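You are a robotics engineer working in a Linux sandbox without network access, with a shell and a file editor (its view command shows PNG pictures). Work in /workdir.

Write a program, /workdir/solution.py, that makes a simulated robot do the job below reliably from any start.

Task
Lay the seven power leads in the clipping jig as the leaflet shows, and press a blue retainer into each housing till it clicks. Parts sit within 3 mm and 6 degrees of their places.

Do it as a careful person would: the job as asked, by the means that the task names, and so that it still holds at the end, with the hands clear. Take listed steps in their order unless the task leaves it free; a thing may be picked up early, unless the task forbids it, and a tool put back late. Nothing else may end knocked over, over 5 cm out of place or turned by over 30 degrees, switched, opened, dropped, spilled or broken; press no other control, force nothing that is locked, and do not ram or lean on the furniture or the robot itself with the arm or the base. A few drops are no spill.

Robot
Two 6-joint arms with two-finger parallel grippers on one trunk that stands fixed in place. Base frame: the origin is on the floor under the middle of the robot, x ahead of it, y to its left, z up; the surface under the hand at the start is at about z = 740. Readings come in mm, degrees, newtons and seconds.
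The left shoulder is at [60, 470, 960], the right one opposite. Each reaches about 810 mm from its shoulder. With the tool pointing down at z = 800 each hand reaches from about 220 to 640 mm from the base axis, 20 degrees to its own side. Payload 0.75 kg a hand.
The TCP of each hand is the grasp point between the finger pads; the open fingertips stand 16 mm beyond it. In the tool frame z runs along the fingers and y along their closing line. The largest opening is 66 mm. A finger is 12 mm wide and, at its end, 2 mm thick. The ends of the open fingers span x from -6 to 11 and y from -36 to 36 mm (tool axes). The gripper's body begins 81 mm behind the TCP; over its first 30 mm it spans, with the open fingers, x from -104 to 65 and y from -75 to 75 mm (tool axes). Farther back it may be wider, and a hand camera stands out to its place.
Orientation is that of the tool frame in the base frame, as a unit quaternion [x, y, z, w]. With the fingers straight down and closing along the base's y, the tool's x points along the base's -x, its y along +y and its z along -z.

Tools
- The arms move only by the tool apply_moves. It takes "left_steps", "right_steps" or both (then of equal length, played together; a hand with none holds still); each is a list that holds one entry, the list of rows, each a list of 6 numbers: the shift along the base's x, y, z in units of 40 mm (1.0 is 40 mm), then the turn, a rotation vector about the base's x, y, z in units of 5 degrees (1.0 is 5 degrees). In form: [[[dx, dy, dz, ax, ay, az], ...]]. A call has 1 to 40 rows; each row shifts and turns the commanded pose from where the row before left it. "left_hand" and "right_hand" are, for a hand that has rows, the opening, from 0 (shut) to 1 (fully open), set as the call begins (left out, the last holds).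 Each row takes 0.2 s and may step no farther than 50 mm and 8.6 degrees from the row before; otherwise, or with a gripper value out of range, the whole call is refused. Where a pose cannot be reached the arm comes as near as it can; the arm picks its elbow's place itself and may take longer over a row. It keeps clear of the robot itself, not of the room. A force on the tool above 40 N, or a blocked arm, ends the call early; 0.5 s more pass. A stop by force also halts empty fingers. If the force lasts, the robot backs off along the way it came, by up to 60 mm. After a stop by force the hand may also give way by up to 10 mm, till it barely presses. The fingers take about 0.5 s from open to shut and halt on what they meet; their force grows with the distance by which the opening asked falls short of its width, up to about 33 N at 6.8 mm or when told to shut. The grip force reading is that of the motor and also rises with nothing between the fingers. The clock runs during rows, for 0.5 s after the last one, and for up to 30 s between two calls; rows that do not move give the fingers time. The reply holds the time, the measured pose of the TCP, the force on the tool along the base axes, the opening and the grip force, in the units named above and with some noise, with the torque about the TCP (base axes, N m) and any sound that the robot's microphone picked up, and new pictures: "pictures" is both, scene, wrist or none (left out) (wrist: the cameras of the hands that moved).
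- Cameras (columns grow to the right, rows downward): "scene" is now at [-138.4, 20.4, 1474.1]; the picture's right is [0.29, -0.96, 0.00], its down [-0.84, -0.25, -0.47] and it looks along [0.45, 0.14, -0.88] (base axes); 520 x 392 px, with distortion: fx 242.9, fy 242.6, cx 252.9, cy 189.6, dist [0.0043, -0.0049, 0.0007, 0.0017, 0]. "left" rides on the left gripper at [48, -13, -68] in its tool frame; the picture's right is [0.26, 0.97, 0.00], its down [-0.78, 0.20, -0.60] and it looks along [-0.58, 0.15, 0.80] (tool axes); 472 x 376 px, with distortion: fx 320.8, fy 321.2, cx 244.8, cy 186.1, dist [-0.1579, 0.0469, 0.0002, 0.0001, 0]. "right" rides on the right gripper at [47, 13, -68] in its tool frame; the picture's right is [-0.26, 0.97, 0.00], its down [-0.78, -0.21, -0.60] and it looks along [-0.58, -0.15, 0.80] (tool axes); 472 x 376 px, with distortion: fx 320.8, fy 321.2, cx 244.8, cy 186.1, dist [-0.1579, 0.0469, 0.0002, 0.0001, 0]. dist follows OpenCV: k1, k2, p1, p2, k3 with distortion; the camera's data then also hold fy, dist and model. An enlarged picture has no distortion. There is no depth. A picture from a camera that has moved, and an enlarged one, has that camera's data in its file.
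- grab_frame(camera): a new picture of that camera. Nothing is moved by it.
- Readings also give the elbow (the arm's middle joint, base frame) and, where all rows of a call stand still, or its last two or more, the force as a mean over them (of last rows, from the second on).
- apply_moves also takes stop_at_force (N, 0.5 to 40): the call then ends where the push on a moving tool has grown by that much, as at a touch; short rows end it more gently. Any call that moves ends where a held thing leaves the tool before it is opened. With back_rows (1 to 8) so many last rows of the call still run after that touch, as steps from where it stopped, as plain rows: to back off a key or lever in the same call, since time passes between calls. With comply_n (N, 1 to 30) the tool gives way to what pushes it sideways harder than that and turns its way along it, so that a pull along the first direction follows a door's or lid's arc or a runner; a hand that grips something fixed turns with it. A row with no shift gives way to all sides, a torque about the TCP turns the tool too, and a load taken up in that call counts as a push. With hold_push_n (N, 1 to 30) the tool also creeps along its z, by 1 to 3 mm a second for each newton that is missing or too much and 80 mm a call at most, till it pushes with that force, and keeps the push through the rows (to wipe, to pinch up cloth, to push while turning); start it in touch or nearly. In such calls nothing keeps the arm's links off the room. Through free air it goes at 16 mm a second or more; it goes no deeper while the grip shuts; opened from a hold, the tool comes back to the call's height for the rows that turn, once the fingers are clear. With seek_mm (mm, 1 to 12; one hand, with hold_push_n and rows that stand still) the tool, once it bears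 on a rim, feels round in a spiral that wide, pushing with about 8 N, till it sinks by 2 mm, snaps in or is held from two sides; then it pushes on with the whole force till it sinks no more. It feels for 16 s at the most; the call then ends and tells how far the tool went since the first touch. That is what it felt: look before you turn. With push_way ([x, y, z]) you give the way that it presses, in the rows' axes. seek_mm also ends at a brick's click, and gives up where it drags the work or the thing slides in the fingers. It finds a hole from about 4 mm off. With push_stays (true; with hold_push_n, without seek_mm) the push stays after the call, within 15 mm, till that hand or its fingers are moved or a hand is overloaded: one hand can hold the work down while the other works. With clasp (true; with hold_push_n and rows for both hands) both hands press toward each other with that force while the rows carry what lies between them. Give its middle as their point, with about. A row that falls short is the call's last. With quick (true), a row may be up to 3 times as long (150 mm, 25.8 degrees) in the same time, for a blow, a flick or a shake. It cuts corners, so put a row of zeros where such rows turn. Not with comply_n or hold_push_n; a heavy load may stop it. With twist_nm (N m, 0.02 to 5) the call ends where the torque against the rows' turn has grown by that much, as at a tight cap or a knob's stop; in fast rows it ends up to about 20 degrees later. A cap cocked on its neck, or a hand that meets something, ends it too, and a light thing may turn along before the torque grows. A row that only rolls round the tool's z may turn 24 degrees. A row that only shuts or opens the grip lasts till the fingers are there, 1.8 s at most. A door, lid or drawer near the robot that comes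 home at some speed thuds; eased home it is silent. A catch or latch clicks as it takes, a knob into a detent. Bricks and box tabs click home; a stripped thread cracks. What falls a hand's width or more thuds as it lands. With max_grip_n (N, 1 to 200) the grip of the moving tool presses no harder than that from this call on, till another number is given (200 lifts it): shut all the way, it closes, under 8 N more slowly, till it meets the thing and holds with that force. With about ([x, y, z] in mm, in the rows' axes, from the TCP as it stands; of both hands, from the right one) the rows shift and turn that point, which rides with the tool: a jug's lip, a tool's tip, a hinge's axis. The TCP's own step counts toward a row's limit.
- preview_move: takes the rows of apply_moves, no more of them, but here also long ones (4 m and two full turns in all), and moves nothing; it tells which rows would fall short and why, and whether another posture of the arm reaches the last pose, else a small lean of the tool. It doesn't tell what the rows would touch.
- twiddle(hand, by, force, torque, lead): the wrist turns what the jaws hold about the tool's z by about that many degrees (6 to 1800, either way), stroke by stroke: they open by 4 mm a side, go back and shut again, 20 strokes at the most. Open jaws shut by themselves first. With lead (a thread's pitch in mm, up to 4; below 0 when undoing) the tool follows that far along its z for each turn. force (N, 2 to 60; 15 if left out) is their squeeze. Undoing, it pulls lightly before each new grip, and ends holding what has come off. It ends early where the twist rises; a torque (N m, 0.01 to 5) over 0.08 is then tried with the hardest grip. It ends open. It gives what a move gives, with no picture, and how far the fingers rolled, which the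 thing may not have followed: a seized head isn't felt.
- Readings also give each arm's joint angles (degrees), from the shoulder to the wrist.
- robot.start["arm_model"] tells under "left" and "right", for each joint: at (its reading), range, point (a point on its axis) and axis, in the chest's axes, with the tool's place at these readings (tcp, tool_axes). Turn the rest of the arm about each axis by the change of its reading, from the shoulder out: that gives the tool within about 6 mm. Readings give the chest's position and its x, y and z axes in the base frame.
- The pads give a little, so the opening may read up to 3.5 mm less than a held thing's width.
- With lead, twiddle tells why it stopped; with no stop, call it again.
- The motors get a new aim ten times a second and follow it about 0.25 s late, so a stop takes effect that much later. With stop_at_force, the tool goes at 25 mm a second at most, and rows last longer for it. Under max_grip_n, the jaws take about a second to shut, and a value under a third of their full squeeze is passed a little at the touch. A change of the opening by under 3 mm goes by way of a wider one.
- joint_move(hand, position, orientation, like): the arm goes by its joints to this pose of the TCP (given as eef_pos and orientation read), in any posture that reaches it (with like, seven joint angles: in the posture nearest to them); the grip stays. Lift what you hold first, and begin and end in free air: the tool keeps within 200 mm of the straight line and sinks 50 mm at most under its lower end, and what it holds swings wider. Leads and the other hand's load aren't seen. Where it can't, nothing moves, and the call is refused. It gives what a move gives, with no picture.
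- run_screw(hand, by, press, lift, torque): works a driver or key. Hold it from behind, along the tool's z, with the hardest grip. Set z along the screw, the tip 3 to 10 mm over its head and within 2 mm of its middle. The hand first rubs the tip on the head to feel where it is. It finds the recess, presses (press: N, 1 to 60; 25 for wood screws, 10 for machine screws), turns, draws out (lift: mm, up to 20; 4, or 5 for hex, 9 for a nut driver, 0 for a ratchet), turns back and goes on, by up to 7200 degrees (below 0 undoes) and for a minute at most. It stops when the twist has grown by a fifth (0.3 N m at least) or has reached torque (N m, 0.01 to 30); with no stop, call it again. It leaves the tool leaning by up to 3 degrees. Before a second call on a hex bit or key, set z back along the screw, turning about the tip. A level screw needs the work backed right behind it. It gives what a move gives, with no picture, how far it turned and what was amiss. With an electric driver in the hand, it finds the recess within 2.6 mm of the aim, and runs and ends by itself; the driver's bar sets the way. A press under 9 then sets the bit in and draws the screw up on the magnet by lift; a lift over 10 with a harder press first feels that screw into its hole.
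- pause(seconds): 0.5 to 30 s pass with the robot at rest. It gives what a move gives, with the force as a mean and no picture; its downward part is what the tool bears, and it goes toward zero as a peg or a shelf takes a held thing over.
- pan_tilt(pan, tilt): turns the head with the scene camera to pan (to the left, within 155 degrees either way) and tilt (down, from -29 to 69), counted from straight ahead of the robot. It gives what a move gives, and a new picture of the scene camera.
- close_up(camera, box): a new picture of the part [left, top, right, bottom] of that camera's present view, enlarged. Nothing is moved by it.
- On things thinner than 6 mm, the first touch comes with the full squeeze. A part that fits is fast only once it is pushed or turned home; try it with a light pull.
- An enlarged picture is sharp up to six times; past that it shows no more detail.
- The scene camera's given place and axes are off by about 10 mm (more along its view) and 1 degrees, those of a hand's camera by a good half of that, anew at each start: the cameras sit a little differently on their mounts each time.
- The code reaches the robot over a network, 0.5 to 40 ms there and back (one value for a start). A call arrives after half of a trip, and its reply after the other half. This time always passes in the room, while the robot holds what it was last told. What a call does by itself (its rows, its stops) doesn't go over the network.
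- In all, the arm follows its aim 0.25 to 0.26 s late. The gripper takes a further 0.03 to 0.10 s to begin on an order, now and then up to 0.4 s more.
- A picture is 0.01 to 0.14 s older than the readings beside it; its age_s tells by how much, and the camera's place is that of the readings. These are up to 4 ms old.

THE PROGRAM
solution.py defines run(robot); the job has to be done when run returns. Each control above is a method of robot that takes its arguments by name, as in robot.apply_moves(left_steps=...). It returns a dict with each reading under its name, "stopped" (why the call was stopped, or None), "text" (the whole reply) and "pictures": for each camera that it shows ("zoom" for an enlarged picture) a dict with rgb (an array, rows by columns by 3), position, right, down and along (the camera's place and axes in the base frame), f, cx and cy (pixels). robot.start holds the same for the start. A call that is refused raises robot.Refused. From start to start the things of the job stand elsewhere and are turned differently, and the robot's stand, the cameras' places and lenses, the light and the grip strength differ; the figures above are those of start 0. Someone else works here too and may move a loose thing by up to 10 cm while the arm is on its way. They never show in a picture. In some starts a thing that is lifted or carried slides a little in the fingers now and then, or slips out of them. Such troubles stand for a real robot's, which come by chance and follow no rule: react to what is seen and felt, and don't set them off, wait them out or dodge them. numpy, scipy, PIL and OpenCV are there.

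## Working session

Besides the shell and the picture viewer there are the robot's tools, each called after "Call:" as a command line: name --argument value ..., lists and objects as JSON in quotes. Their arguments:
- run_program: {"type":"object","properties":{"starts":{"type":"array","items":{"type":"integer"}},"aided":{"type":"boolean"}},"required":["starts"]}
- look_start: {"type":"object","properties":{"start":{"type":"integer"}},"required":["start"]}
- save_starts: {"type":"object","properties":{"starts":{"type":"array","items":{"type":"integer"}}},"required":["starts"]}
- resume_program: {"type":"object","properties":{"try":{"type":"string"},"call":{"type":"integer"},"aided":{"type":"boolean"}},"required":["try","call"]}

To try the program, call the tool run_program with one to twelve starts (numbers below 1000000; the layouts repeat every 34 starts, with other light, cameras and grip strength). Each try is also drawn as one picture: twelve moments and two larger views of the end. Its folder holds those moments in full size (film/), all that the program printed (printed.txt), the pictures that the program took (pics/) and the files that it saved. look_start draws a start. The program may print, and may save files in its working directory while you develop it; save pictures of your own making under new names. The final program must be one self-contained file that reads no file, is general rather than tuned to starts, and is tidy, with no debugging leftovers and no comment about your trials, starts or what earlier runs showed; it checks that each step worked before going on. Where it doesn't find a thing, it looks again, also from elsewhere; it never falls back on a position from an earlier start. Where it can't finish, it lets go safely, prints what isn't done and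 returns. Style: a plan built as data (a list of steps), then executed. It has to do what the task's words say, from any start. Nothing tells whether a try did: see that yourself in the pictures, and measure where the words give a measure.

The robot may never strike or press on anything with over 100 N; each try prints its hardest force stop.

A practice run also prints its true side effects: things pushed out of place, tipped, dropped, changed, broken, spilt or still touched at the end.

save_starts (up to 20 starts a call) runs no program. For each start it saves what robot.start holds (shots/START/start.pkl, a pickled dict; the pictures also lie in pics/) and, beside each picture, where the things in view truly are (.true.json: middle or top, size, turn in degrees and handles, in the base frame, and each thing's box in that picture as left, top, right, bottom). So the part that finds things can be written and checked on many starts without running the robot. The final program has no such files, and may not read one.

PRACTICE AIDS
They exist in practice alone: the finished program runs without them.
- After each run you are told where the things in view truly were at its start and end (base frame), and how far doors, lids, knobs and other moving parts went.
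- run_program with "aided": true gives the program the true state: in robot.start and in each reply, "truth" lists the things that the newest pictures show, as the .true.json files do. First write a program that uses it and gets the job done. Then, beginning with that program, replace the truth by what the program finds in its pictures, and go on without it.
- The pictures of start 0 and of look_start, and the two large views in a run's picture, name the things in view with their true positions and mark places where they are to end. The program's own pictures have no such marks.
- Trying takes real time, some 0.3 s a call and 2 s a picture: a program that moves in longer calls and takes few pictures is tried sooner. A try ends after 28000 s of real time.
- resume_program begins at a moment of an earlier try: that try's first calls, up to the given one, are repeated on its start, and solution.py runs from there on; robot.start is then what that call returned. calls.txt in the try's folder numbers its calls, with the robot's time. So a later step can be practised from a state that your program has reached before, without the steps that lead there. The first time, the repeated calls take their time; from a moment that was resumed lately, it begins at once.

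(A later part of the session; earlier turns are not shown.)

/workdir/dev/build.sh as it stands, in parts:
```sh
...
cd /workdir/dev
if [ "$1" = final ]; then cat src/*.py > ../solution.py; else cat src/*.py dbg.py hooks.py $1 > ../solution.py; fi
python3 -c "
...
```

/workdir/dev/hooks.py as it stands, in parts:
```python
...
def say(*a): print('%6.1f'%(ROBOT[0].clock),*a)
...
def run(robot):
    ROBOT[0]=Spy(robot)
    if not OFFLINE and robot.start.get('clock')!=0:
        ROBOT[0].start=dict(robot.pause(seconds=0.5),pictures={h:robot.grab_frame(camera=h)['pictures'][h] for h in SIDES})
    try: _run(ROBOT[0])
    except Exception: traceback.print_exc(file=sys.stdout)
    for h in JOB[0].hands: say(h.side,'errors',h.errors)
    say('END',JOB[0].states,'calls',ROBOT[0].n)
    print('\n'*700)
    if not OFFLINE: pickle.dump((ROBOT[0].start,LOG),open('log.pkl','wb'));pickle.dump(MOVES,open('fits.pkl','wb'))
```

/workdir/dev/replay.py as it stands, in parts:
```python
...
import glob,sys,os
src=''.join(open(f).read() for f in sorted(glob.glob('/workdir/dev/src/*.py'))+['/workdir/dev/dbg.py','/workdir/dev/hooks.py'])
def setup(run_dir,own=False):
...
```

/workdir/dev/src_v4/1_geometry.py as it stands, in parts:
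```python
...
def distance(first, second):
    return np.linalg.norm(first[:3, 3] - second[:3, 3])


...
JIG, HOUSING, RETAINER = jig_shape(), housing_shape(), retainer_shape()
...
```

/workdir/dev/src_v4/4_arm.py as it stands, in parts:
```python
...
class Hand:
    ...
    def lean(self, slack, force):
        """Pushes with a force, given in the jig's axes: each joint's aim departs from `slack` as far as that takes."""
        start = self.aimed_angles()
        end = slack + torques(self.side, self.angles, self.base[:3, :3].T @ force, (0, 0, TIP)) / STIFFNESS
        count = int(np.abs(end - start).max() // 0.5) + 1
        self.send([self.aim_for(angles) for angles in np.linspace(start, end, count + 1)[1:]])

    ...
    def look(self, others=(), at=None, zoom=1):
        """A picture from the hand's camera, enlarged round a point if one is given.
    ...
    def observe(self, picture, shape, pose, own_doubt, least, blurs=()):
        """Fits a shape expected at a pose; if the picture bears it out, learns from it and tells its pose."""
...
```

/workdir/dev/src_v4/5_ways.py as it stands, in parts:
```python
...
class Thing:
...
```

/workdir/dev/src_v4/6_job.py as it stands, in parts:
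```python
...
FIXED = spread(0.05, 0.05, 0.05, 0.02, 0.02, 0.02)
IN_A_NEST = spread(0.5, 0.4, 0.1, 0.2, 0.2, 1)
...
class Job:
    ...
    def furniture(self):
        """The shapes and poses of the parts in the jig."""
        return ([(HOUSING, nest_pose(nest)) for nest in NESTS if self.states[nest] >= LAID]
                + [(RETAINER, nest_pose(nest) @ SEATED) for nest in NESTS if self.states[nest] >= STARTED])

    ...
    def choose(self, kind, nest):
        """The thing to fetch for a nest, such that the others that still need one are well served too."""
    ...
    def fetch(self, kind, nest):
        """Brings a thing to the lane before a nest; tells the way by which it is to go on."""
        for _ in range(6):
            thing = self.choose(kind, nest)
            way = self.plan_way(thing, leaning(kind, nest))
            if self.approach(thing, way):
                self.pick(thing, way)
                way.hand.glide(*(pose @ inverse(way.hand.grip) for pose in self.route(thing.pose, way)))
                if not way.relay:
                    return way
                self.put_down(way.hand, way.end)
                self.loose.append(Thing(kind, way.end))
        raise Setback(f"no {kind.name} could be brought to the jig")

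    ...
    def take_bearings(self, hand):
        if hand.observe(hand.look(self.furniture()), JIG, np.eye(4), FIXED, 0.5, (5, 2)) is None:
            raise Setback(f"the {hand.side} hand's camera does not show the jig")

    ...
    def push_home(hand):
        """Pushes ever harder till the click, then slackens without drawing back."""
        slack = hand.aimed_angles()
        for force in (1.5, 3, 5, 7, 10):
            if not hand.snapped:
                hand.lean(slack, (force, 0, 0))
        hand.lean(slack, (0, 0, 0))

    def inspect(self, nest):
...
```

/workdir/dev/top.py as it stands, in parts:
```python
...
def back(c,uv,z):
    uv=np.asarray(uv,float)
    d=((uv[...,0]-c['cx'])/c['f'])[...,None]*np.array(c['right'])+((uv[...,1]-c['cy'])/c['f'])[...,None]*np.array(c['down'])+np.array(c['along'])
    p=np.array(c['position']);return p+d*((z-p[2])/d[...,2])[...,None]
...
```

```bash
cd /workdir; for s in 5 6 13 0; do echo == $s; grep -B2 -A2 'heard snap' runs/020_start$s/printed.txt | grep -E 'nudge|lean' | awk '{printf "%s ", $2; i=index($0,"F ["); print substr($0,i,75)}' | paste - - - | sed 's/held//g; s/  */ /g' | cut -c1-220; done; grep -E 'approach left ret|spotted' runs/020_start13/printed.txt | tail -22 | cut -c1-175
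```

```text
== 5
nudge F [-9. 12. 2.] [ -36.6 -119.7 5.4 0.7 -0.2 0.9]	nudge F [-11. 13. 4.] [ -35.9 -119.7 4.9 0.8 -0.1 0.9]	lean F [-8. 8. 5.] [ -34.6 -119.1 5. 0.8 0.2 0.8]
lean F [-10. 12. 3.] [ -34.6 -119.1 5.1 0.8 0.2 0.9]	nudge F [-9. 8. 2.] [-36.8 -80. 6.2 0.1 0.1 0. ]	nudge F [-10. 10. 2.] [-36.4 -80.5 5.7 0.3 0.2 0. ]
nudge F [-11. 11. 3.] [-35.6 -79.9 5.6 0.2 0.4 0.1]	lean F [-11. 10. 4.] [-35.3 -79.7 5.7 0.2 0.4 0.2]	nudge F [-6. 7. 3.] [-37.1 -40.3 5.8 0.2 0.1 0.2]
nudge F [-11. 8. 4.] [-36.6 -40.7 5.6 0.2 0.2 0.2]	nudge F [-14. 11. 8.] [-35.5 -40.5 5.7 0.3 0.4 0.5]	lean F [-14. 10. 8.] [-35.5 -40.5 5.7 0.3 0.5 0.5]
nudge F [-7. 6. 4.] [-37.7 -0.3 5.6 0.1 -0.2 -0.2]	nudge F [-8. 7. 4.] [-36.9 -0.6 5.7 0.2 -0.1 -0.3]	nudge F [-10. 7. 5.] [-35.9 -0.1 5.7 0.3 0. -0. ]
lean F [-10. 8. 4.] [-35.9 -0.1 5.7 0.3 0. -0. ]	nudge F [-6. 5. 2.] [-39.1 39.8 6.5 -0.1 -0.3 -0. ]	nudge F [-6. 5. 2.] [-37.1 39.4 6.1 -0.2 -0.3 -0.1]
nudge F [-8. 6. 5.] [-36.1 39.4 5.7 0. -0.1 0. ]	lean F [-8. 6. 4.] [-35.7 39.8 5.7 -0. -0.1 0.1]	nudge F [-7. 4. 2.] [-37. 79.8 6. 0. -0.2 -0.2]
nudge F [-11. 5. 6.] [-36.4 79.7 5.4 0.1 -0.1 -0.1]	nudge F [-15. 7. 8.] [-36.3 79.5 5.7 0.2 0.1 0.1]	lean F [-14. 8. 8.] [-36.3 79.4 5.7 0.2 0.1 0.2]
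nudge F [-7. 4. 2.] [-38.9 120.4 5.5 0.6 -0.1 0.2]	nudge F [-8. 5. 5.] [-36.4 119.8 5.2 0.5 -0.1 0.2]	nudge F [-9. 5. 4.] [-35.6 119.6 5.7 0.6 0. 0.3]
lean F [-10. 4. 4.] [-35.6 119.6 5.7 0.6 0. 0.3]		
== 6
lean F [-8. -7. 2.] [ -35.7 -120.1 5.4 -0.6 0.3 0.4]	lean F [-6. -3. 2.] [ -35.1 -119.9 5.5 -0.4 0.2 0.3]	lean F [-12. -7. 1.] [ -34.9 -119.9 5.6 -0.4 0.3 0.4]
nudge F [-6. -7. 3.]	nudge F [-8. -8. 3.]	nudge F [-8. -8. 2.]
lean F [-8. -8. 3.]	nudge F [ -9. -12. 2.] [-37.5 -79.4 5.6 -0.2 -0.1 0.1]	nudge F [ -9. -12. 3.] [-36. -78.9 5.6 -0.2 -0. 0.1]
nudge F [-12. -14. 4.] [-35.5 -78.6 5.4 -0.4 0.1 0. ]	lean F [-10. -12. 4.] [-34.9 -79.3 5.5 -0.4 0.2 -0.1]	nudge F [-8. 11. 3.] [-36.9 -40.5 5.7 0.1 0.2 0.1]
nudge F [-10. 12. 4.] [-36.6 -40.8 5.5 0.2 0.3 0.2]	nudge F [-12. 16. 5.] [-35.6 -40.2 6. 0.3 0.5 0.4]	lean F [-11. 13. 5.] [-35.5 -40.2 6. 0.3 0.5 0.4]
nudge F [-7. 9. 2.] [-39. -0.8 5.8 -0.1 0.3 -0.3]	nudge F [-8. 9. 3.] [-36.7 -0.9 5.7 -0.1 0.4 -0.3]	nudge F [-10. 11. 4.] [-36.1 -0.8 5.9 0. 0.6 -0.1]
lean F [-10. 10. 4.] [-35.4 -0.3 6. 0.1 0.6 -0.1]	nudge F [-7. 8. 3.] [-37.8 39.6 6. -0.1 0.5 -0.2]	nudge F [-9. 9. 4.] [-37.3 39.5 5.6 -0. 0.8 -0.1]
nudge F [-10. 10. 5.] [-36.5 39.8 6.1 0. 0.8 -0. ]	lean F [-11. 10. 5.] [-36.4 39.8 6.1 0. 0.8 -0. ]	nudge F [-7. 6. 1.] [-38.9 79.3 5.8 -0.2 0.3 -0.2]
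nudge F [-8. 8. 4.] [-37.3 78.9 5.8 -0.2 0.3 -0.2]	nudge F [-8. 7. 5.] [-36.7 79.2 5.8 -0.1 0.5 -0.1]	lean F [-9. 7. 5.] [-36.3 79.5 6. -0.2 0.4 -0.1]
nudge F [-6. 5. 2.] [-36.6 119.4 5.1 0.1 0.4 -0.2]	nudge F [-8. 7. 2.] [-36.4 119.3 5.3 0.2 0.6 -0.2]	nudge F [-10. 8. 5.] [-35.5 119.6 5.3 0.3 0.7 -0.1]
lean F [-10. 7. 6.] [-35.4 119.7 5.5 0.3 0.7 0. ]		
== 13
nudge F [ -9. -10. 2.] [ -37.2 -120.1 6. -0.1 0.1 0.4]	nudge F [-11. -10. 2.] [ -36.4 -119.7 5.6 -0.2 0.3 0.5]	nudge F [-13. -12. 6.] [ -35.6 -119.9 6. -0.4 0.4 0.4]
lean F [-12. -10. 4.] [ -35.5 -119.9 6.1 -0.4 0.4 0.4]	nudge F [-10. -12. 2.] [-37.1 -79.9 6.3 -0.2 0.2 0.1]	nudge F [-12. -13. 3.] [-36.5 -78.9 5.8 -0.2 0.4 0.1]
nudge F [-14. -14. 3.] [-35.5 -79. 6.3 -0.4 0.5 0. ]	lean F [-14. -14. 3.] [-35.5 -79.1 6.3 -0.4 0.5 0. ]	nudge F [ -7. -12. 3.] [-36.8 -39.6 5.5 0.5 -0.1 0.7]
nudge F [ -8. -13. 5.] [-36.3 -39.2 4.9 0.3 -0. 0.6]	nudge F [-11. -15. 6.] [-35.6 -39.5 5.5 0.1 0.2 0.5]	lean F [-11. -14. 5.] [-35.5 -39.6 5.5 0.1 0.2 0.5]
nudge F [-14. 14. 2.] [-37.1 0.1 6. -2.7 -3. -1.6]	nudge F [-14. 14. 3.] [-36.4 -0.2 5.8 -2.6 -2.8 -1.6]	nudge F [-15. 14. 4.] [-35.7 -0.1 6.1 -2.5 -2.5 -1.4]
lean F [-15. 16. 4.] [-35.7 -0.1 6.1 -2.5 -2.5 -1.4]	nudge F [-10. 10. 1.] [-37.7 39.3 6.2 0.2 0.8 0.2]	nudge F [-14. 11. 2.] [-37.1 39.3 6. 0.4 0.9 0.2]
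nudge F [-14. 13. 3.] [-36.4 39.2 6.1 0.6 1. 0.2]	lean F [-14. 12. 3.] [-36.1 39.4 6.3 0.6 1. 0.2]	nudge F [-10. 8. 3.] [-37.5 80.3 6.4 0.1 0. 0.2]
nudge F [-12. 9. 2.] [-36.8 79.9 5.8 0.1 0.3 0.2]	nudge F [-12. 10. 4.] [-36. 79.6 5.8 0.3 0.5 0.1]	lean F [-12. 10. 3.] [-35.9 79.6 5.8 0.4 0.5 0.2]
nudge F [-9. 8. 1.] [-37.1 119.6 6. -0.1 0.4 -0. ]	nudge F [-10. 8. 3.] [-36.9 119.3 5.8 0. 0.5 -0.2]	nudge F [-13. 9. 5.] [-36.3 119.4 5.8 0.2 0.7 -0.1]
lean F [-14. 9. 5.] [-36.2 119.4 5.8 0.2 0.7 -0.1]		
== 0
nudge F [-10. 11. 3.] [ -38.7 -119.8 6.4 0.3 0.2 -0.1]	nudge F [-11. 13. 3.] [ -37.2 -119.8 5.9 0.2 0.2 -0. ]	nudge F [-8. 9. 3.] [ -36.7 -119.8 5.3 0.4 0.3 0.1]
lean F [-6. 6. 3.] [ -36.2 -119.3 5.2 0.3 0.3 0.1]	nudge F [-11. 9. 2.] [-36.7 -80.4 5.8 -0.2 0. -0.4]	nudge F [-13. 10. 3.] [-35.7 -80.5 5.9 -0. 0.2 -0.3]
lean F [-14. 12. 4.] [-34.7 -80.1 5.6 -0. 0.3 -0.2]	lean F [-15. 13. 7.] [-34.9 -80.1 5.8 0. 0.5 -0. ]	nudge F [-9. 7. 3.] [-37.6 -40.6 6.1 -0.2 -0.2 -0.4]
nudge F [-10. 8. 4.] [-36.8 -40.8 5.7 -0. -0. -0.3]	nudge F [-13. 10. 5.] [-35.6 -40.3 6.1 0.1 0.2 -0.1]	lean F [-12. 10. 5.] [-35.4 -40.3 6.1 0.1 0.4 -0. ]
nudge F [-8. 6. 3.] [-37.9 -0.9 6.6 -0.2 0.2 -0.2]	nudge F [-11. 6. 4.] [-36.6 -0.6 6.1 -0.2 0.4 -0.2]	nudge F [-12. 9. 5.] [-35.9 -0.4 6.1 -0.1 0.5 -0.1]
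lean F [-13. 7. 5.] [-35.9 -0.3 6.1 -0.1 0.4 -0.1]	nudge F [-8. 5. 2.] [-37.8 39.9 5.6 -0.2 0.1 -0.4]	nudge F [-9. 5. 3.] [-36.9 39.6 5.3 -0.1 0.2 -0.4]
nudge F [-12. 7. 6.] [-35.8 39.6 5.5 -0. 0.3 -0.4]	lean F [-10. 7. 6.] [-35.5 40.1 5.5 -0.1 0.4 -0.3]	nudge F [-7. 4. 2.] [-40.9 79.9 5.7 -0.2 -0. -0.3]
nudge F [-6. 4. 2.] [-38.6 80.5 6.1 -0.2 0. -0.3]	nudge F [-9. 5. 4.] [-36.5 79.9 5.5 -0.1 0.1 -0.2]	lean F [-9. 4. 4.] [-35.8 80. 5.9 -0.1 0. -0.2]
nudge F [-7. 3. 2.] [-38.5 120.5 6.3 -0.2 0.1 -0.4]	nudge F [-8. 3. 3.] [-37. 120.4 6.8 -0.2 0.1 -0.4]	nudge F [-11. 4. 4.] [-35.6 120.1 5.7 -0.1 0.3 -0.4]
lean F [-10. 4. 4.] [-35.7 120.1 5.6 -0.1 0.4 -0.3]		
 192.2    spotted [ -31.17 -274.42   -7.23   -0.18   -0.37  -27.7 ] True
 220.9    spotted [-107.35 -211.88   -7.27   -0.15   -0.27  -18.51] True
 249.6    spotted [-249.78  -47.53   -1.23    0.18    0.46    8.49] True
 287.4    spotted [-245.81  -81.34    0.26   -0.03    0.22    0.82] True
 325.9    spotted [-255.29   -2.19   -0.93   -0.43    0.32    8.9 ] True
 350.7    spotted [-103.7  -209.11   -8.41    0.05    0.04    1.97] True
 382.0 approach left retainer [-261.   32.    2.    0.    0.    8.] cost 14.1 grasp [ 0. -3.  0.] skew 0 end [-36.   0.   6.   0.   0.   0.]  stretch 429 578 call 351
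 390.3    spotted [-260.15   41.91   -0.04    0.18   -0.55    7.76] False
 390.3 approach left retainer [-266.   72.    2.    0.    0.    9.] cost 14.1 grasp [ 0. -3.  0.] skew 0 end [-36.   0.   6.   0.   0.   0.]  stretch 391 578 call 357
 395.3    spotted [-264.97   81.77    0.01    0.21   -0.59   10.06] False
 395.3 approach left retainer [-271.  111.    2.    0.    0.    7.] cost 14.1 grasp [ 0. -3.  0.] skew 0 end [-36.   0.   6.   0.   0.   0.]  stretch 353 578 call 362
 400.4    spotted [-270.2   122.28    0.18    0.15   -0.51    5.88] False
 400.4 approach left retainer [-276.  150.    2.    0.    0.   11.] cost 14.1 grasp [ 0. -3.  0.] skew 0 end [-36.   0.   6.   0.   0.   0.]  stretch 317 578 call 367
 405.4    spotted [-274.66  162.02    0.11    0.21   -0.54   10.95] False
 405.4 approach left retainer [-260.   42.   -0.    0.   -1.    8.] cost 18.1 grasp [0. 4. 0.] skew 0 end [-36.   1.   7.  -3.   0.  -1.]  stretch 428 588 call 372
 410.8    spotted [-260.34   41.59    0.      0.29   -0.34    7.8 ] True
 443.3 approach left retainer [-265.   82.    0.    0.   -1.   10.] cost 9.0 grasp [0. 4. 0.] skew 0 end [-36.  40.   6.   0.   0.   0.]  stretch 390 569 call 412
 449.8    spotted [-264.99   77.8     0.16    0.16   -0.33    9.91] True
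 481.6 approach left retainer [-270.  122.    0.    0.   -1.    6.] cost 9.0 grasp [0. 4. 0.] skew 0 end [-36.  80.   6.   0.   0.   0.]  stretch 353 543 call 451
 487.5    spotted [-269.89  114.03    0.57   -0.03   -0.35    5.67] True
 519.8 approach left retainer [-275.  162.    0.    0.   -1.   11.] cost 9.0 grasp [0. 4. 0.] skew 0 end [-36. 120.   6.   0.   0.   0.]  stretch 317 519 call 490
 525.5    spotted [-274.16  147.68   -0.59   -0.14   -0.11   10.21] True
```

```bash
cd /workdir/dev; cat > ed.py <<'EOF'
def sub(path, old, new, count=1):
    path='/workdir/dev/'+path
    s=open(path).read(); assert old in s,(path,old); open(path,'w').write(s.replace(old,new,count))
g,p,f,a,w,j=('src/1_geometry.py','src/2_pictures.py','src/3_finding.py','src/4_arm.py','src/5_ways.py','src/6_job.py')
EOF
python3 - <<'EOF'
from ed import *
sub(j,'''        for _ in range(6):
            thing = self.choose(kind, nest)
            way =''','''        thing = self.choose(kind, nest)
        for _ in range(6):
            way =''')
sub(j,'''                self.loose.append(Thing(kind, way.end))
''','''                thing = Thing(kind, way.end)
                self.loose.append(thing)
''')
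sub(j,'''        """Pushes ever harder till the click, then slackens without drawing back."""
''','''        """Pushes ever harder till the click."""
''')
sub(j,'''        hand.lean(slack, (0, 0, 0))
''','')
sub(j,'''        if hand.observe(hand.look(self.furniture()), JIG, np.eye(4), FIXED, 0.5, (5, 2)) is None:
''','''        """Corrects a hand's pose by the jig or, where too little of that is in view, by the nearest housings."""
        housings = sorted(((shape, pose, IN_A_NEST) for shape, pose in self.furniture() if shape is HOUSING),
                          key=lambda mark: distance(mark[1], hand.pose))
        picture = hand.look(self.furniture())
        if all(hand.observe(picture, *mark, 0.5, (5, 2)) is None for mark in [(JIG, np.eye(4), FIXED)] + housings[:2]):
''')
sub('hooks.py',"""    say('END',JOB[0].states,'calls',ROBOT[0].n)
    print('\\n'*700)""","""    print('='*1600)
    say('END',list(JOB[0].states.values()),'calls',ROBOT[0].n)""")
EOF
cat > ev.sh <<'EOF'
#!/bin/bash
# events of runs: ev.sh RUNNUMBER [max lines]
for d in /workdir/runs/$1_*; do echo "== $(basename $d) snaps $(grep -c 'heard snap' $d/printed.txt) relays $(grep -c RELAY $d/printed.txt)"; grep -E '^[a-z_]+: |!!|EXPECTED| press |False|Trace|Error|not done' $d/printed.txt | grep -v 'heard snap' | cut -c1-150 | head -${2:-14}; done
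EOF
./build.sh
```

```text
(no output)
```

Call:
run_program --starts '[1,2,3,4,7,8,10,14]'

```text
start 1: the program ran to its end; ended at 595 s after 544 calls; force stops 0; side effects: none; picture: runs/021_start1/film.png
truly, at the start (base frame, mm): power lead middle [444.0, 288.0, 750.0], turned -99.0 degrees; power lead middle [461.0, 339.0, 750.0], turned -87.0 degrees; power lead middle [636.0, 344.0, 750.0], turned -56.0 degrees; power lead middle [403.0, -67.0, 750.0], turned -80.0 degrees; power lead middle [340.0, -149.0, 750.0], turned -70.0 degrees; power lead middle [565.0, -214.0, 750.0], turned -54.0 degrees; power lead middle [482.0, -231.0, 750.0], turned -91.0 degrees; power lead retainer middle [254.0, 288.0, 754.0], turned -79.0 degrees; power lead retainer middle [259.0, 249.0, 754.0], turned -83.0 degrees; power lead retainer middle [264.0, 209.0, 754.0], turned -80.0 degrees; power lead retainer middle [269.0, 170.0, 754.0], turned -82.0 degrees; power lead retainer middle [275.0, 130.0, 754.0], turned -80.0 degrees; power lead retainer middle [280.0, 90.0, 754.0], turned -81.0 degrees; power lead retainer middle [285.0, 52.0, 754.0], turned -89.0 degrees; retainer rest middle [269.0, 170.0, 745.0], turned -83.0 degrees; pink lead small plug middle [351.0, 464.0, 746.0], turned -90.0 degrees
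truly, at the end (base frame, mm): power lead middle [477.0, 135.0, 758.0], turned -91.0 degrees; power lead middle [477.0, 175.0, 758.0], turned -90.0 degrees; power lead middle [477.0, 215.0, 758.0], turned -90.0 degrees; power lead middle [477.0, 95.0, 758.0], turned -90.0 degrees; power lead middle [477.0, 55.0, 758.0], turned -90.0 degrees; power lead middle [477.0, 15.0, 758.0], turned -90.0 degrees; power lead middle [476.0, -25.0, 758.0], turned -90.0 degrees; power lead retainer middle [472.0, 175.0, 758.0], turned -90.0 degrees; power lead retainer middle [472.0, 135.0, 758.0], turned -91.0 degrees; power lead retainer middle [472.0, 95.0, 758.0], turned -90.0 degrees; power lead retainer middle [472.0, 55.0, 758.0], turned -90.0 degrees; power lead retainer middle [472.0, 15.0, 759.0], turned -90.0 degrees; power lead retainer middle [471.0, -25.0, 758.0], turned -90.0 degrees; pink lead small plug middle [351.0, 464.0, 746.0], turned -90.0 degrees; pink test lead middle [298.0, 482.0, 743.0]; orange lead small plug middle [351.0, 543.0, 746.0], turned -90.0 degrees
 [ 0.5 -1.9  0.3] b [-0.2  0.6 -0.1] F [ 1. -0. -6.] w 52.8
 589.9   mv r tip [ -73.8 -134.3   44.8] err [ 0.  -0.8 -0.2] b [0. 0. 0.] F [0. 1. 4.] w 52.8
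 590.9    fit#225 call 541 jig sup 0.84/130 d [-0.16  0.43  0.05  0.09  0.04 -0.01] chi 0.7
 590.9    fit#226 call 542 hou sup 0.99/72 d [-0.41 -0.2   0.1   0.12 -0.35  0.34] chi 0.4
 590.9    fit#227 call 542 ret sup 1.00/26 d [ 0.62 -0.04 -0.07  0.04 -3.44 -0.03] chi 1.7
 590.9 examined -3 3 
 593.1   mv r tip [ -73.2 -134.9   79.4] err [ 0.6 -0.2 -0.6] b [0. 0. 0.] F [ 1.  2. -5.] w 52.8
 595.0 left errors [ 1.25 -0.54 -0.5  -0.06  0.04  0.09  0.17 -0.19 -0.09  0.77 -1.25  0.22 -0.06 -0.07  0.19  0.    3.15  1.58  0.79  0.15  0.22  0.02]
 595.0 right errors [ 6.26  7.25 -0.38 -0.01 -0.03  0.35  0.6   0.34 -0.33 -2.84  0.76 -1.57 -0.02  0.08 -0.07  0.46  0.82  1.07  1.71 -0.17  0.07 -0.1 ]
================================================================================================================================================================================================================================================================================================================================================================================================================================================================================================================================================================================================================================================================================================================================================================================================================================================================================================================================================================================================================================================================================================================================================================================================================================================================================================================================================================================================================================================================================================================================================================================================================================================================
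 595.0 END [3, 3, 3, 3, 3, 3, 3] calls 544

start 2: the program ran to its end; ended at 599 s after 556 calls; force stops 0; side effects: none; picture: runs/021_start2/film.png
truly, at the start (base frame, mm): power lead middle [578.0, 318.0, 750.0], turned -119.0 degrees; power lead middle [514.0, 395.0, 750.0], turned -92.0 degrees; power lead middle [588.0, 467.0, 750.0], turned -119.0 degrees; power lead middle [443.0, -28.0, 750.0], turned -92.0 degrees; power lead middle [431.0, -100.0, 750.0], turned -61.0 degrees; power lead middle [626.0, -155.0, 750.0], turned -98.0 degrees; power lead middle [612.0, -91.0, 750.0], turned -97.0 degrees; power lead retainer middle [324.0, 328.0, 754.0], turned -77.0 degrees; power lead retainer middle [330.0, 289.0, 754.0], turned -82.0 degrees; power lead retainer middle [336.0, 249.0, 754.0], turned -78.0 degrees; power lead retainer middle [342.0, 210.0, 754.0], turned -81.0 degrees; power lead retainer middle [349.0, 170.0, 754.0], turned -78.0 degrees; power lead retainer middle [355.0, 130.0, 754.0], turned -79.0 degrees; power lead retainer middle [361.0, 92.0, 754.0], turned -87.0 degrees; retainer rest middle [342.0, 210.0, 745.0], turned -81.0 degrees; pink lead small plug middle [401.0, 514.0, 746.0], turned -90.0 degrees
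truly, at the end (base frame, mm): power lead middle [527.0, 185.0, 758.0], turned -90.0 degrees; power lead middle [527.0, 225.0, 758.0], turned -90.0 degrees; power lead middle [527.0, 265.0, 758.0], turned -90.0 degrees; power lead middle [526.0, 145.0, 758.0], turned -90.0 degrees; power lead middle [526.0, 65.0, 758.0], turned -90.0 degrees; power lead middle [527.0, 25.0, 758.0], turned -90.0 degrees; power lead middle [527.0, 105.0, 758.0], turned -90.0 degrees; power lead retainer middle [522.0, 185.0, 758.0], turned -90.0 degrees; power lead retainer middle [521.0, 145.0, 759.0], turned -90.0 degrees; power lead retainer middle [522.0, 105.0, 758.0], turned -90.0 degrees; power lead retainer middle [521.0, 65.0, 758.0], turned -90.0 degrees; power lead retainer middle [522.0, 25.0, 758.0], turned -90.0 degrees; pink test lead middle [348.0, 532.0, 743.0]; pink lead small plug middle [401.0, 514.0, 746.0], turned -90.0 degrees; orange lead small plug middle [401.0, 593.0, 746.0], turned -90.0 degrees; pink lead large plug middle [450.0, 544.0, 747.0], turned -90.0 degrees
550
 594.0   mv l tip [ -73.4 -105.6   45.9] err [1.6 0.6 0.9] b [-0.3  0.6 -0.2] F [-8. 11.  1.] w 52.9
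 594.9    fit#236 call 553 jig sup 0.85/219 d [ 0.06 -0.2   0.03  0.    0.02 -0.07] chi 0.5
 594.9    fit#237 call 554 hou sup 0.99/74 d [ 0.11 -0.12  0.12  0.2  -0.26  0.07] chi 0.2
 594.9    fit#238 call 554 ret sup 1.00/26 d [ 0.59 -0.07 -0.01  0.03 -3.45  0.36] chi 1.8
 594.9 examined -3 3 
 597.2   mv l tip [ -71.9 -106.2   81.9] err [ 1.2 -0.4  1.9] b [-0.3  0.6 -0.2] F [ 2. -2. -5.] w 52.9
 599.3 left errors [-18.36   1.18   0.     0.09  -0.1   -0.22  -0.73   0.07   0.24   1.71  -1.77   2.56  -0.09   0.07   0.06  -0.03   2.91  -0.45  -0.78   0.16  -0.87   0.13]
 599.3 right errors [-23.38   4.46   0.6   -0.02  -0.    -0.57   0.52  -0.15   0.66  -2.84  -1.7   -0.76   0.02   0.03   0.33   0.2    1.51   0.81   1.23  -0.1    0.06  -0.04]
================================================================================================================================================================================================================================================================================================================================================================================================================================================================================================================================================================================================================================================================================================================================================================================================================================================================================================================================================================================================================================================================================================================================================================================================================================================================================================================================================================================================================================================================================================================================================================================================================================================================
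 599.3 END [3, 3, 3, 3, 3, 3, 3] calls 556

start 3: the program ran to its end; ended at 589 s after 559 calls; force stops 0; side effects: none; picture: runs/021_start3/film.png
truly, at the start (base frame, mm): power lead middle [539.0, 333.0, 750.0], turned -102.0 degrees; power lead middle [369.0, 397.0, 750.0], turned -86.0 degrees; power lead middle [582.0, 453.0, 750.0], turned -82.0 degrees; power lead middle [431.0, -31.0, 750.0], turned -103.0 degrees; power lead middle [345.0, -113.0, 750.0], turned -59.0 degrees; power lead middle [476.0, -92.0, 750.0], turned -109.0 degrees; power lead middle [526.0, -183.0, 750.0], turned -83.0 degrees; power lead retainer middle [289.0, 214.0, 754.0], turned -94.0 degrees; power lead retainer middle [284.0, 175.0, 754.0], turned -98.0 degrees; power lead retainer middle [279.0, 135.0, 754.0], turned -95.0 degrees; power lead retainer middle [274.0, 95.0, 754.0], turned -97.0 degrees; power lead retainer middle [268.0, 55.0, 754.0], turned -95.0 degrees; power lead retainer middle [263.0, 16.0, 754.0], turned -96.0 degrees; power lead retainer middle [258.0, -22.0, 754.0], turned -103.0 degrees; retainer rest middle [273.0, 95.0, 745.0], turned -97.0 degrees; pink lead small plug middle [351.0, 514.0, 746.0], turned -90.0 degrees
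truly, at the end (base frame, mm): power lead middle [477.0, 185.0, 758.0], turned -90.0 degrees; power lead middle [477.0, 225.0, 758.0], turned -90.0 degrees; power lead middle [477.0, 265.0, 758.0], turned -90.0 degrees; power lead middle [477.0, 145.0, 758.0], turned -90.0 degrees; power lead middle [477.0, 65.0, 758.0], turned -90.0 degrees; power lead middle [477.0, 105.0, 758.0], turned -90.0 degrees; power lead middle [476.0, 25.0, 758.0], turned -90.0 degrees; power lead retainer middle [471.0, 25.0, 759.0], turned -90.0 degrees; power lead retainer middle [472.0, 185.0, 758.0], turned -90.0 degrees; power lead retainer middle [472.0, 145.0, 759.0], turned -90.0 degrees; power lead retainer middle [472.0, 105.0, 758.0], turned -90.0 degrees; power lead retainer middle [472.0, 65.0, 758.0], turned -90.0 degrees; pink lead small plug middle [351.0, 514.0, 746.0], turned -90.0 degrees; pink test lead middle [298.0, 532.0, 743.0]; pink lead large plug middle [400.0, 544.0, 747.0], turned -90.0 degrees; orange lead small plug middle [351.0, 593.0, 746.0], turned -90.0 degrees
.4 inspect -3 call 553
 583.6   mv l tip [ -74.  -109.9   44.9] err [ 0.8 -1.  -0.1] b [-0.3  0.3  0.1] F [-6.  9.  2.] w 52.9
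 584.5    fit#236 call 556 jig sup 0.71/207 d [ 0.17 -0.06  0.21 -0.01 -0.05 -0.02] chi 0.4
 584.5    fit#237 call 557 hou sup 0.96/79 d [-1.26  0.59  0.54 -0.01 -1.84  0.13] chi 1.2
 584.5    fit#238 call 557 ret sup 0.96/26 d [ 0.64 -0.08 -0.1   0.06 -3.27  0.43] chi 1.7
 584.5 examined -3 3 
 586.7   mv l tip [ -73.1 -112.1   81.3] err [ 1.  -2.2  1.3] b [-0.3  0.3  0.1] F [ 3. -4. -5.] w 52.9
 588.6 left errors [ 4.22 -0.95 -0.82 -0.09  0.02  0.03  0.14 -0.29  0.18 -3.19  1.23 -4.29 -0.09  0.05  0.22 -0.03  2.46  0.69  0.04  0.27  0.21 -0.3 ]
 588.6 right errors [-16.89  -4.94   0.33  -0.01  -0.01  -0.8   -0.48  -0.15   0.27  -0.23  -2.6   -0.16   0.05  -0.01  -0.02   0.32   1.78   0.04   0.16  -0.11  -0.4   -0.  ]
================================================================================================================================================================================================================================================================================================================================================================================================================================================================================================================================================================================================================================================================================================================================================================================================================================================================================================================================================================================================================================================================================================================================================================================================================================================================================================================================================================================================================================================================================================================================================================================================================================================================
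 588.6 END [3, 3, 3, 3, 3, 3, 3] calls 559

start 4: the program ran to its end; ended at 1082 s after 1114 calls; force stops 0; side effects: none; picture: runs/021_start4/film.png
truly, at the start (base frame, mm): power lead middle [601.0, 354.0, 750.0], turned -71.0 degrees; power lead middle [492.0, 364.0, 750.0], turned -73.0 degrees; power lead middle [628.0, 455.0, 750.0], turned -101.0 degrees; power lead middle [521.0, -32.0, 750.0], turned -89.0 degrees; power lead middle [412.0, -93.0, 750.0], turned -107.0 degrees; power lead middle [647.0, -72.0, 750.0], turned -95.0 degrees; power lead middle [413.0, -163.0, 750.0], turned -69.0 degrees; power lead retainer middle [346.0, 221.0, 754.0], turned -96.0 degrees; power lead retainer middle [339.0, 182.0, 754.0], turned -101.0 degrees; power lead retainer middle [332.0, 142.0, 754.0], turned -97.0 degrees; power lead retainer middle [326.0, 103.0, 754.0], turned -100.0 degrees; power lead retainer middle [319.0, 63.0, 754.0], turned -97.0 degrees; power lead retainer middle [312.0, 24.0, 754.0], turned -98.0 degrees; power lead retainer middle [305.0, -14.0, 754.0], turned -106.0 degrees; retainer rest middle [325.0, 104.0, 745.0], turned -100.0 degrees; pink lead small plug middle [401.0, 514.0, 746.0], turned -90.0 degrees
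truly, at the end (base frame, mm): power lead middle [527.0, 185.0, 758.0], turned -90.0 degrees; power lead middle [527.0, 225.0, 758.0], turned -90.0 degrees; power lead middle [527.0, 265.0, 758.0], turned -90.0 degrees; power lead middle [522.0, -32.0, 750.0], turned -89.0 degrees; power lead middle [527.0, 105.0, 758.0], turned -90.0 degrees; power lead middle [647.0, -72.0, 750.0], turned -95.0 degrees; power lead middle [526.0, 145.0, 758.0], turned -93.0 degrees; power lead retainer middle [522.0, 185.0, 759.0], turned -90.0 degrees; power lead retainer middle [324.0, 99.0, 754.0], turned -99.0 degrees; power lead retainer middle [522.0, 105.0, 759.0], turned -90.0 degrees; power lead retainer middle [532.0, 24.0, 752.0], turned -95.0 degrees; power lead retainer middle [521.0, 146.0, 759.0], turned -93.0 degrees; pink test lead middle [348.0, 532.0, 743.0]; pink lead small plug middle [401.0, 514.0, 746.0], turned -90.0 degrees; orange lead small plug middle [401.0, 593.0, 746.0], turned -90.0 degrees; pink lead large plug middle [450.0, 544.0, 747.0], turned -90.0 degrees
 
1074.3 inspect -3 call 1108
1076.8   mv l tip [ -73.5 -114.7   45.7] err [1.4 0.6 0.7] b [0. 0. 0.] F [-7. 11.  1.] w 52.6
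1077.7    fit#300 call 1111 jig sup 0.89/313 d [-0.07  0.17  0.02  0.03  0.02  0.01] chi 0.3
1077.7    fit#301 call 1112 hou sup 0.60/117 d [ 1.65  0.03  0.46  4.53 -2.67 -0.51] chi 1.8
1077.7 examined -3 0 
1079.9   mv l tip [ -72.3 -114.7   81.8] err [0.9 0.4 1.8] b [0. 0. 0.] F [ 1. -2. -5.] w 52.6
not done: nest 1 from the right lacks its lead and retainer
not done: nest 2 from the right lacks its lead and retainer
1082.0 left errors [-1.91  3.83  0.05 -0.02  0.01  0.16  0.31  0.16  0.05 -1.35 -1.12 -0.34 -0.09  0.11  0.06  0.08  1.92  0.31 -0.72 -0.46 -0.1  -0.01]
1082.0 right errors [ 8.38  8.02  0.22  0.    0.01  0.21  0.25 -0.57  0.23  1.97  0.61 -0.82 -0.16  0.04 -0.23  0.84  0.67  1.14 -0.53  0.03  0.77 -0.07]
================================================================================================================================================================================================================================================================================================================================================================================================================================================================================================================================================================================================================================================================================================================================================================================================================================================================================================================================================================================================================================================================================================================================================================================================================================================================================================================================================================================================================================================================================================================================================================================================================================================================
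1082.0 END [0, 0, 3, 3, 3, 3, 3] calls 1114

start 7: the program ran to its end; ended at 560 s after 520 calls; force stops 0; side effects: none; picture: runs/021_start7/film.png
truly, at the start (base frame, mm): power lead middle [574.0, 158.0, 750.0], turned -127.0 degrees; power lead middle [609.0, 232.0, 750.0], turned -102.0 degrees; power lead middle [528.0, 313.0, 750.0], turned -73.0 degrees; power lead middle [582.0, -191.0, 750.0], turned -104.0 degrees; power lead middle [413.0, -205.0, 750.0], turned -103.0 degrees; power lead middle [661.0, -264.0, 750.0], turned -85.0 degrees; power lead middle [396.0, -290.0, 750.0], turned -94.0 degrees; power lead retainer middle [310.0, 196.0, 754.0], turned -90.0 degrees; power lead retainer middle [308.0, 157.0, 754.0], turned -95.0 degrees; power lead retainer middle [305.0, 117.0, 754.0], turned -91.0 degrees; power lead retainer middle [302.0, 77.0, 754.0], turned -94.0 degrees; power lead retainer middle [299.0, 37.0, 754.0], turned -91.0 degrees; power lead retainer middle [297.0, -3.0, 754.0], turned -92.0 degrees; power lead retainer middle [294.0, -41.0, 754.0], turned -100.0 degrees; retainer rest middle [302.0, 77.0, 745.0], turned -94.0 degrees; pink lead small plug middle [401.0, 364.0, 746.0], turned -90.0 degrees
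truly, at the end (base frame, mm): power lead middle [527.0, 35.0, 758.0], turned -90.0 degrees; power lead middle [527.0, 75.0, 758.0], turned -90.0 degrees; power lead middle [527.0, 115.0, 758.0], turned -90.0 degrees; power lead middle [527.0, -5.0, 758.0], turned -89.0 degrees; power lead middle [527.0, -45.0, 758.0], turned -90.0 degrees; power lead middle [527.0, -85.0, 758.0], turned -90.0 degrees; power lead middle [527.0, -125.0, 758.0], turned -90.0 degrees; power lead retainer middle [522.0, 115.0, 759.0], turned -90.0 degrees; power lead retainer middle [522.0, 75.0, 758.0], turned -90.0 degrees; power lead retainer middle [522.0, 35.0, 759.0], turned -90.0 degrees; power lead retainer middle [522.0, -5.0, 759.0], turned -89.0 degrees; power lead retainer middle [522.0, -45.0, 759.0], turned -90.0 degrees; power lead retainer middle [522.0, -85.0, 758.0], turned -90.0 degrees; power lead retainer middle [522.0, -125.0, 759.0], turned -90.0 degrees; orange test lead middle [348.0, 461.0, 743.0]; green test lead middle [348.0, 540.0, 743.0]
chi 1.8
 553.4 examined -2 3 
 553.4 inspect -3 call 514
 555.6   mv r tip [ -70.1 -130.3   44.9] err [-0.1  0.1 -0.1] b [0. 0. 0.] F [ 7.  8. -5.] w 52.8
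 556.5    fit#215 call 517 jig sup 0.84/175 d [ 0.28 -0.07  0.07 -0.03 -0.03 -0.  ] chi 0.5
 556.5    fit#216 call 518 hou sup 0.99/71 d [ 0.27  0.5  -0.05 -0.09 -1.66  0.02] chi 0.7
 556.5    fit#217 call 518 ret sup 1.00/26 d [ 0.78 -0.02 -0.13 -0.02 -3.42 -0.01] chi 1.8
 556.5 examined -3 3 
 558.8   mv r tip [ -69.2 -130.1   79.7] err [ 1.   0.1 -0.3] b [0. 0. 0.] F [ 0.  1. -6.] w 52.8
 560.4 left errors [-7.97  8.79 -0.53 -0.06  0.04  0.2   0.36 -0.09 -0.4  -1.97 -1.69  1.35 -0.1   0.01  0.04  0.29  2.82  0.66  0.2   0.36  0.32  0.08]
 560.4 right errors [ 2.99  0.54 -0.66  0.   -0.04 -0.25 -0.61 -0.27  0.07  2.86  1.22 -0.72  0.01  0.05 -0.02  0.2   2.37  0.62  1.24 -0.32  0.06 -0.01]
================================================================================================================================================================================================================================================================================================================================================================================================================================================================================================================================================================================================================================================================================================================================================================================================================================================================================================================================================================================================================================================================================================================================================================================================================================================================================================================================================================================================================================================================================================================================================================================================================================================================
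 560.4 END [3, 3, 3, 3, 3, 3, 3] calls 520

start 8: the program ran to its end; ended at 1110 s after 1128 calls; force stops 0; side effects: none; picture: runs/021_start8/film.png
truly, at the start (base frame, mm): power lead middle [583.0, 232.0, 750.0], turned -94.0 degrees; power lead middle [697.0, 246.0, 750.0], turned -106.0 degrees; power lead middle [627.0, 325.0, 750.0], turned -96.0 degrees; power lead middle [634.0, -123.0, 750.0], turned -85.0 degrees; power lead middle [549.0, -217.0, 750.0], turned -86.0 degrees; power lead middle [716.0, -193.0, 750.0], turned -84.0 degrees; power lead middle [628.0, -245.0, 750.0], turned -91.0 degrees; power lead retainer middle [457.0, 179.0, 754.0], turned -92.0 degrees; power lead retainer middle [453.0, 140.0, 754.0], turned -97.0 degrees; power lead retainer middle [449.0, 100.0, 754.0], turned -93.0 degrees; power lead retainer middle [445.0, 61.0, 754.0], turned -96.0 degrees; power lead retainer middle [441.0, 20.0, 754.0], turned -93.0 degrees; power lead retainer middle [437.0, -19.0, 754.0], turned -94.0 degrees; power lead retainer middle [433.0, -58.0, 754.0], turned -102.0 degrees; retainer rest middle [445.0, 61.0, 745.0], turned -96.0 degrees; pink test lead middle [448.0, 432.0, 743.0]
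truly, at the end (base frame, mm): power lead middle [627.0, 125.0, 758.0], turned -90.0 degrees; power lead middle [627.0, 85.0, 758.0], turned -90.0 degrees; power lead middle [627.0, 165.0, 758.0], turned -90.0 degrees; power lead middle [634.0, -123.0, 750.0], turned -85.0 degrees; power lead middle [627.0, -35.0, 758.0], turned -89.0 degrees; power lead middle [716.0, -193.0, 750.0], turned -84.0 degrees; power lead middle [627.0, -75.0, 758.0], turned -90.0 degrees; power lead retainer middle [622.0, 165.0, 758.0], turned -90.0 degrees; power lead retainer middle [622.0, 125.0, 759.0], turned -90.0 degrees; power lead retainer middle [622.0, 85.0, 759.0], turned -90.0 degrees; power lead retainer middle [445.0, 61.0, 754.0], turned -96.0 degrees; power lead retainer middle [441.0, 20.0, 754.0], turned -93.0 degrees; power lead retainer middle [622.0, -35.0, 758.0], turned -89.0 degrees; power lead retainer middle [622.0, -75.0, 759.0], turned -90.0 degrees; orange test lead middle [448.0, 511.0, 743.0]; pink test lead middle [448.0, 432.0, 743.0]
fit#201 call 1125 jig sup 0.81/194 d [-0.2   0.29  0.11  0.03  0.01  0.05] chi 0.6
1105.5    fit#202 call 1126 hou sup 1.00/76 d [ 0.13  0.37 -0.06  0.19 -0.62  0.45] chi 0.5
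1105.5    fit#203 call 1126 ret sup 0.92/26 d [ 0.81  0.06 -0.05 -0.13 -3.46 -0.06] chi 1.8
1105.5 examined -3 3 
1107.9   mv r tip [ -65.5 -136.    80.2] err [0.6 0.4 0.2] b [0. 0. 0.] F [ 4.  3. -5.] w 52.8
not done: nest 3 from the right lacks its lead and retainer
not done: nest 4 from the right lacks its lead and retainer
1110.2 left errors [-10.98  -1.82  -0.23  -0.03   0.01   0.24  -0.09   0.14  -0.32  -1.6    1.02   0.5   -0.05   0.05  -0.23   0.13   3.05   0.85   0.13   0.    -0.07  -0.01]
1110.2 right errors [-11.59  -9.57   0.43   0.01   0.02  -0.3   -0.47  -0.32   0.72   1.5    0.94  -1.96  -0.12   0.06   0.13   0.03   2.67   2.11   0.27   0.14   0.16  -0.08]
================================================================================================================================================================================================================================================================================================================================================================================================================================================================================================================================================================================================================================================================================================================================================================================================================================================================================================================================================================================================================================================================================================================================================================================================================================================================================================================================================================================================================================================================================================================================================================================================================================================================
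1110.2 END [3, 3, 0, 0, 3, 3, 3] calls 1128

start 10: the program ran to its end; ended at 580 s after 531 calls; force stops 0; side effects: none; picture: runs/021_start10/film.png
truly, at the start (base frame, mm): power lead middle [531.0, 235.0, 750.0], turned -81.0 degrees; power lead middle [630.0, 282.0, 750.0], turned -77.0 degrees; power lead middle [536.0, 349.0, 750.0], turned -100.0 degrees; power lead middle [606.0, -141.0, 750.0], turned -73.0 degrees; power lead middle [480.0, -210.0, 750.0], turned -65.0 degrees; power lead middle [634.0, -214.0, 750.0], turned -81.0 degrees; power lead middle [551.0, -276.0, 750.0], turned -89.0 degrees; power lead retainer middle [367.0, 208.0, 754.0], turned -85.0 degrees; power lead retainer middle [368.0, 169.0, 754.0], turned -89.0 degrees; power lead retainer middle [370.0, 128.0, 754.0], turned -85.0 degrees; power lead retainer middle [371.0, 89.0, 754.0], turned -88.0 degrees; power lead retainer middle [372.0, 49.0, 754.0], turned -85.0 degrees; power lead retainer middle [374.0, 9.0, 754.0], turned -86.0 degrees; power lead retainer middle [375.0, -30.0, 754.0], turned -94.0 degrees; retainer rest middle [370.0, 89.0, 745.0], turned -88.0 degrees; pink lead small plug middle [451.0, 414.0, 746.0], turned -90.0 degrees
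truly, at the end (base frame, mm): power lead middle [577.0, 85.0, 758.0], turned -90.0 degrees; power lead middle [577.0, 125.0, 758.0], turned -90.0 degrees; power lead middle [577.0, 165.0, 758.0], turned -89.0 degrees; power lead middle [577.0, 45.0, 758.0], turned -90.0 degrees; power lead middle [577.0, 5.0, 758.0], turned -92.0 degrees; power lead middle [577.0, -35.0, 758.0], turned -90.0 degrees; power lead middle [576.0, -75.0, 758.0], turned -88.0 degrees; power lead retainer middle [572.0, 125.0, 758.0], turned -90.0 degrees; power lead retainer middle [572.0, 85.0, 759.0], turned -90.0 degrees; power lead retainer middle [572.0, 45.0, 759.0], turned -90.0 degrees; power lead retainer middle [572.0, 5.0, 759.0], turned -92.0 degrees; power lead retainer middle [572.0, -35.0, 758.0], turned -90.0 degrees; power lead retainer middle [571.0, -75.0, 759.0], turned -88.0 degrees; orange test lead middle [398.0, 511.0, 743.0]; pink test lead middle [398.0, 432.0, 743.0]; orange lead small plug middle [451.0, 493.0, 746.0], turned -90.0 degrees
d -2 3 
 572.6 inspect -3 call 525
 575.0   mv r tip [ -79.7 -128.7   44.4] err [-0.4 -0.1 -0.6] b [0. 0. 0.] F [11. 12. -3.] w 52.9
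 576.0    fit#226 call 528 jig sup 0.80/148 d [ 0.03 -0.26 -0.11 -0.01  0.03 -0.07] chi 0.4
 576.0    fit#227 call 529 hou sup 0.99/79 d [-0.12 -0.06 -0.15  0.59 -0.83  2.18] chi 1.1
 576.0    fit#228 call 529 ret sup 1.00/26 d [ 0.55 -0.08 -0.05 -0.12 -3.17  0.54] chi 1.6
 576.0 examined -3 3 
 578.2   mv r tip [ -79.9 -128.8   79.1] err [-0.3 -0.1 -0.9] b [0. 0. 0.] F [ 2.  1. -5.] w 52.9
 580.2 left errors [-6.98  7.32 -0.24 -0.01 -0.01  0.11  0.28 -0.23  0.23 -0.95 -0.96 -0.48  0.05 -0.07  0.1   0.23  3.12  1.02  0.53 -0.24  0.14 -0.04]
 580.2 right errors [-10.54   7.83   0.07   0.01   0.01  -0.2    0.61  -0.01   0.03  -2.11  -1.88  -2.43   0.02   0.06  -0.1    0.21   2.63   1.62   1.14  -0.33  -0.44  -0.16]
================================================================================================================================================================================================================================================================================================================================================================================================================================================================================================================================================================================================================================================================================================================================================================================================================================================================================================================================================================================================================================================================================================================================================================================================================================================================================================================================================================================================================================================================================================================================================================================================================================================================
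 580.2 END [3, 3, 3, 3, 3, 3, 3] calls 531

start 14: the program ran to its end; ended at 1086 s after 1054 calls; force stops 1, the hardest at 40 N; side effects: none; picture: runs/021_start14/film.png
truly, at the start (base frame, mm): power lead middle [537.0, 307.0, 750.0], turned -90.0 degrees; power lead middle [403.0, 353.0, 750.0], turned -80.0 degrees; power lead middle [591.0, 419.0, 750.0], turned -88.0 degrees; power lead middle [530.0, -15.0, 750.0], turned -90.0 degrees; power lead middle [451.0, -80.0, 750.0], turned -79.0 degrees; power lead middle [545.0, -84.0, 750.0], turned -56.0 degrees; power lead middle [427.0, -179.0, 750.0], turned -74.0 degrees; power lead retainer middle [238.0, 176.0, 754.0], turned -74.0 degrees; power lead retainer middle [246.0, 138.0, 754.0], turned -79.0 degrees; power lead retainer middle [255.0, 98.0, 754.0], turned -75.0 degrees; power lead retainer middle [263.0, 59.0, 754.0], turned -77.0 degrees; power lead retainer middle [272.0, 20.0, 754.0], turned -75.0 degrees; power lead retainer middle [281.0, -19.0, 754.0], turned -76.0 degrees; power lead retainer middle [289.0, -57.0, 754.0], turned -84.0 degrees; retainer rest middle [263.0, 59.0, 745.0], turned -78.0 degrees; pink lead small plug middle [351.0, 514.0, 746.0], turned -90.0 degrees
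truly, at the end (base frame, mm): power lead middle [477.0, 185.0, 758.0], turned -90.0 degrees; power lead middle [477.0, 225.0, 758.0], turned -90.0 degrees; power lead middle [477.0, 265.0, 758.0], turned -90.0 degrees; power lead middle [476.0, 145.0, 759.0], turned -90.0 degrees; power lead middle [476.0, 105.0, 758.0], turned -89.0 degrees; power lead middle [477.0, 25.0, 758.0], turned -91.0 degrees; power lead middle [477.0, 65.0, 758.0], turned -90.0 degrees; power lead retainer middle [472.0, 105.0, 758.0], turned -89.0 degrees; power lead retainer middle [472.0, 65.0, 758.0], turned -90.0 degrees; power lead retainer middle [472.0, 25.0, 759.0], turned -91.0 degrees; power lead retainer middle [472.0, 185.0, 758.0], turned -90.0 degrees; power lead retainer middle [269.0, 24.0, 754.0], turned -76.0 degrees; pink lead small plug middle [351.0, 514.0, 746.0], turned -90.0 degrees; pink test lead middle [298.0, 532.0, 743.0]; pink lead large plug middle [400.0, 544.0, 747.0], turned -90.0 degrees; orange lead small plug middle [351.0, 593.0, 746.0], turned -90.0 degrees
  mv l tip [ -74.8 -106.6   45.4] err [-0.5  0.4  0.4] b [0. 0. 0.] F [-5.  8.  2.] w 53.0
1081.8    fit#394 call 1051 jig sup 0.81/253 d [ 0.08  0.07  0.22 -0.01 -0.02  0.02] chi 0.5
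1081.8    fit#395 call 1052 hou sup 0.95/76 d [-0.33  0.28  0.24  0.06 -0.1  -1.23] chi 0.7
1081.8    fit#396 call 1052 ret sup 1.00/26 d [ 0.68  0.09 -0.15 -0.4  -3.1   0.68] chi 1.7
1081.8 examined -3 3 
1084.0   mv l tip [ -74.4 -107.4   81.8] err [ 0.5 -0.6  1.8] b [0. 0. 0.] F [-0.  0. -3.] w 53.0
not done: nest 4 from the right lacks its lead and retainer
1085.9 left errors [13.24 -0.47  0.15  0.03 -0.07 -0.34 -0.    0.2  -0.02 -0.18 -1.72  2.29  0.04  0.   -0.04 -0.2   5.    0.4  -0.97 -0.3  -0.21  0.17]
1085.9 right errors [ 4.23  4.82  0.05  0.01  0.03 -0.02  0.02 -0.17  0.46 -2.03 -1.08  0.29 -0.09 -0.04 -0.07  0.32  0.19  0.65  1.87 -0.02  0.26  0.02]
================================================================================================================================================================================================================================================================================================================================================================================================================================================================================================================================================================================================================================================================================================================================================================================================================================================================================================================================================================================================================================================================================================================================================================================================================================================================================================================================================================================================================================================================================================================================================================================================================================================================
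1085.9 END [3, 3, 3, 0, 3, 3, 3] calls 1054
```

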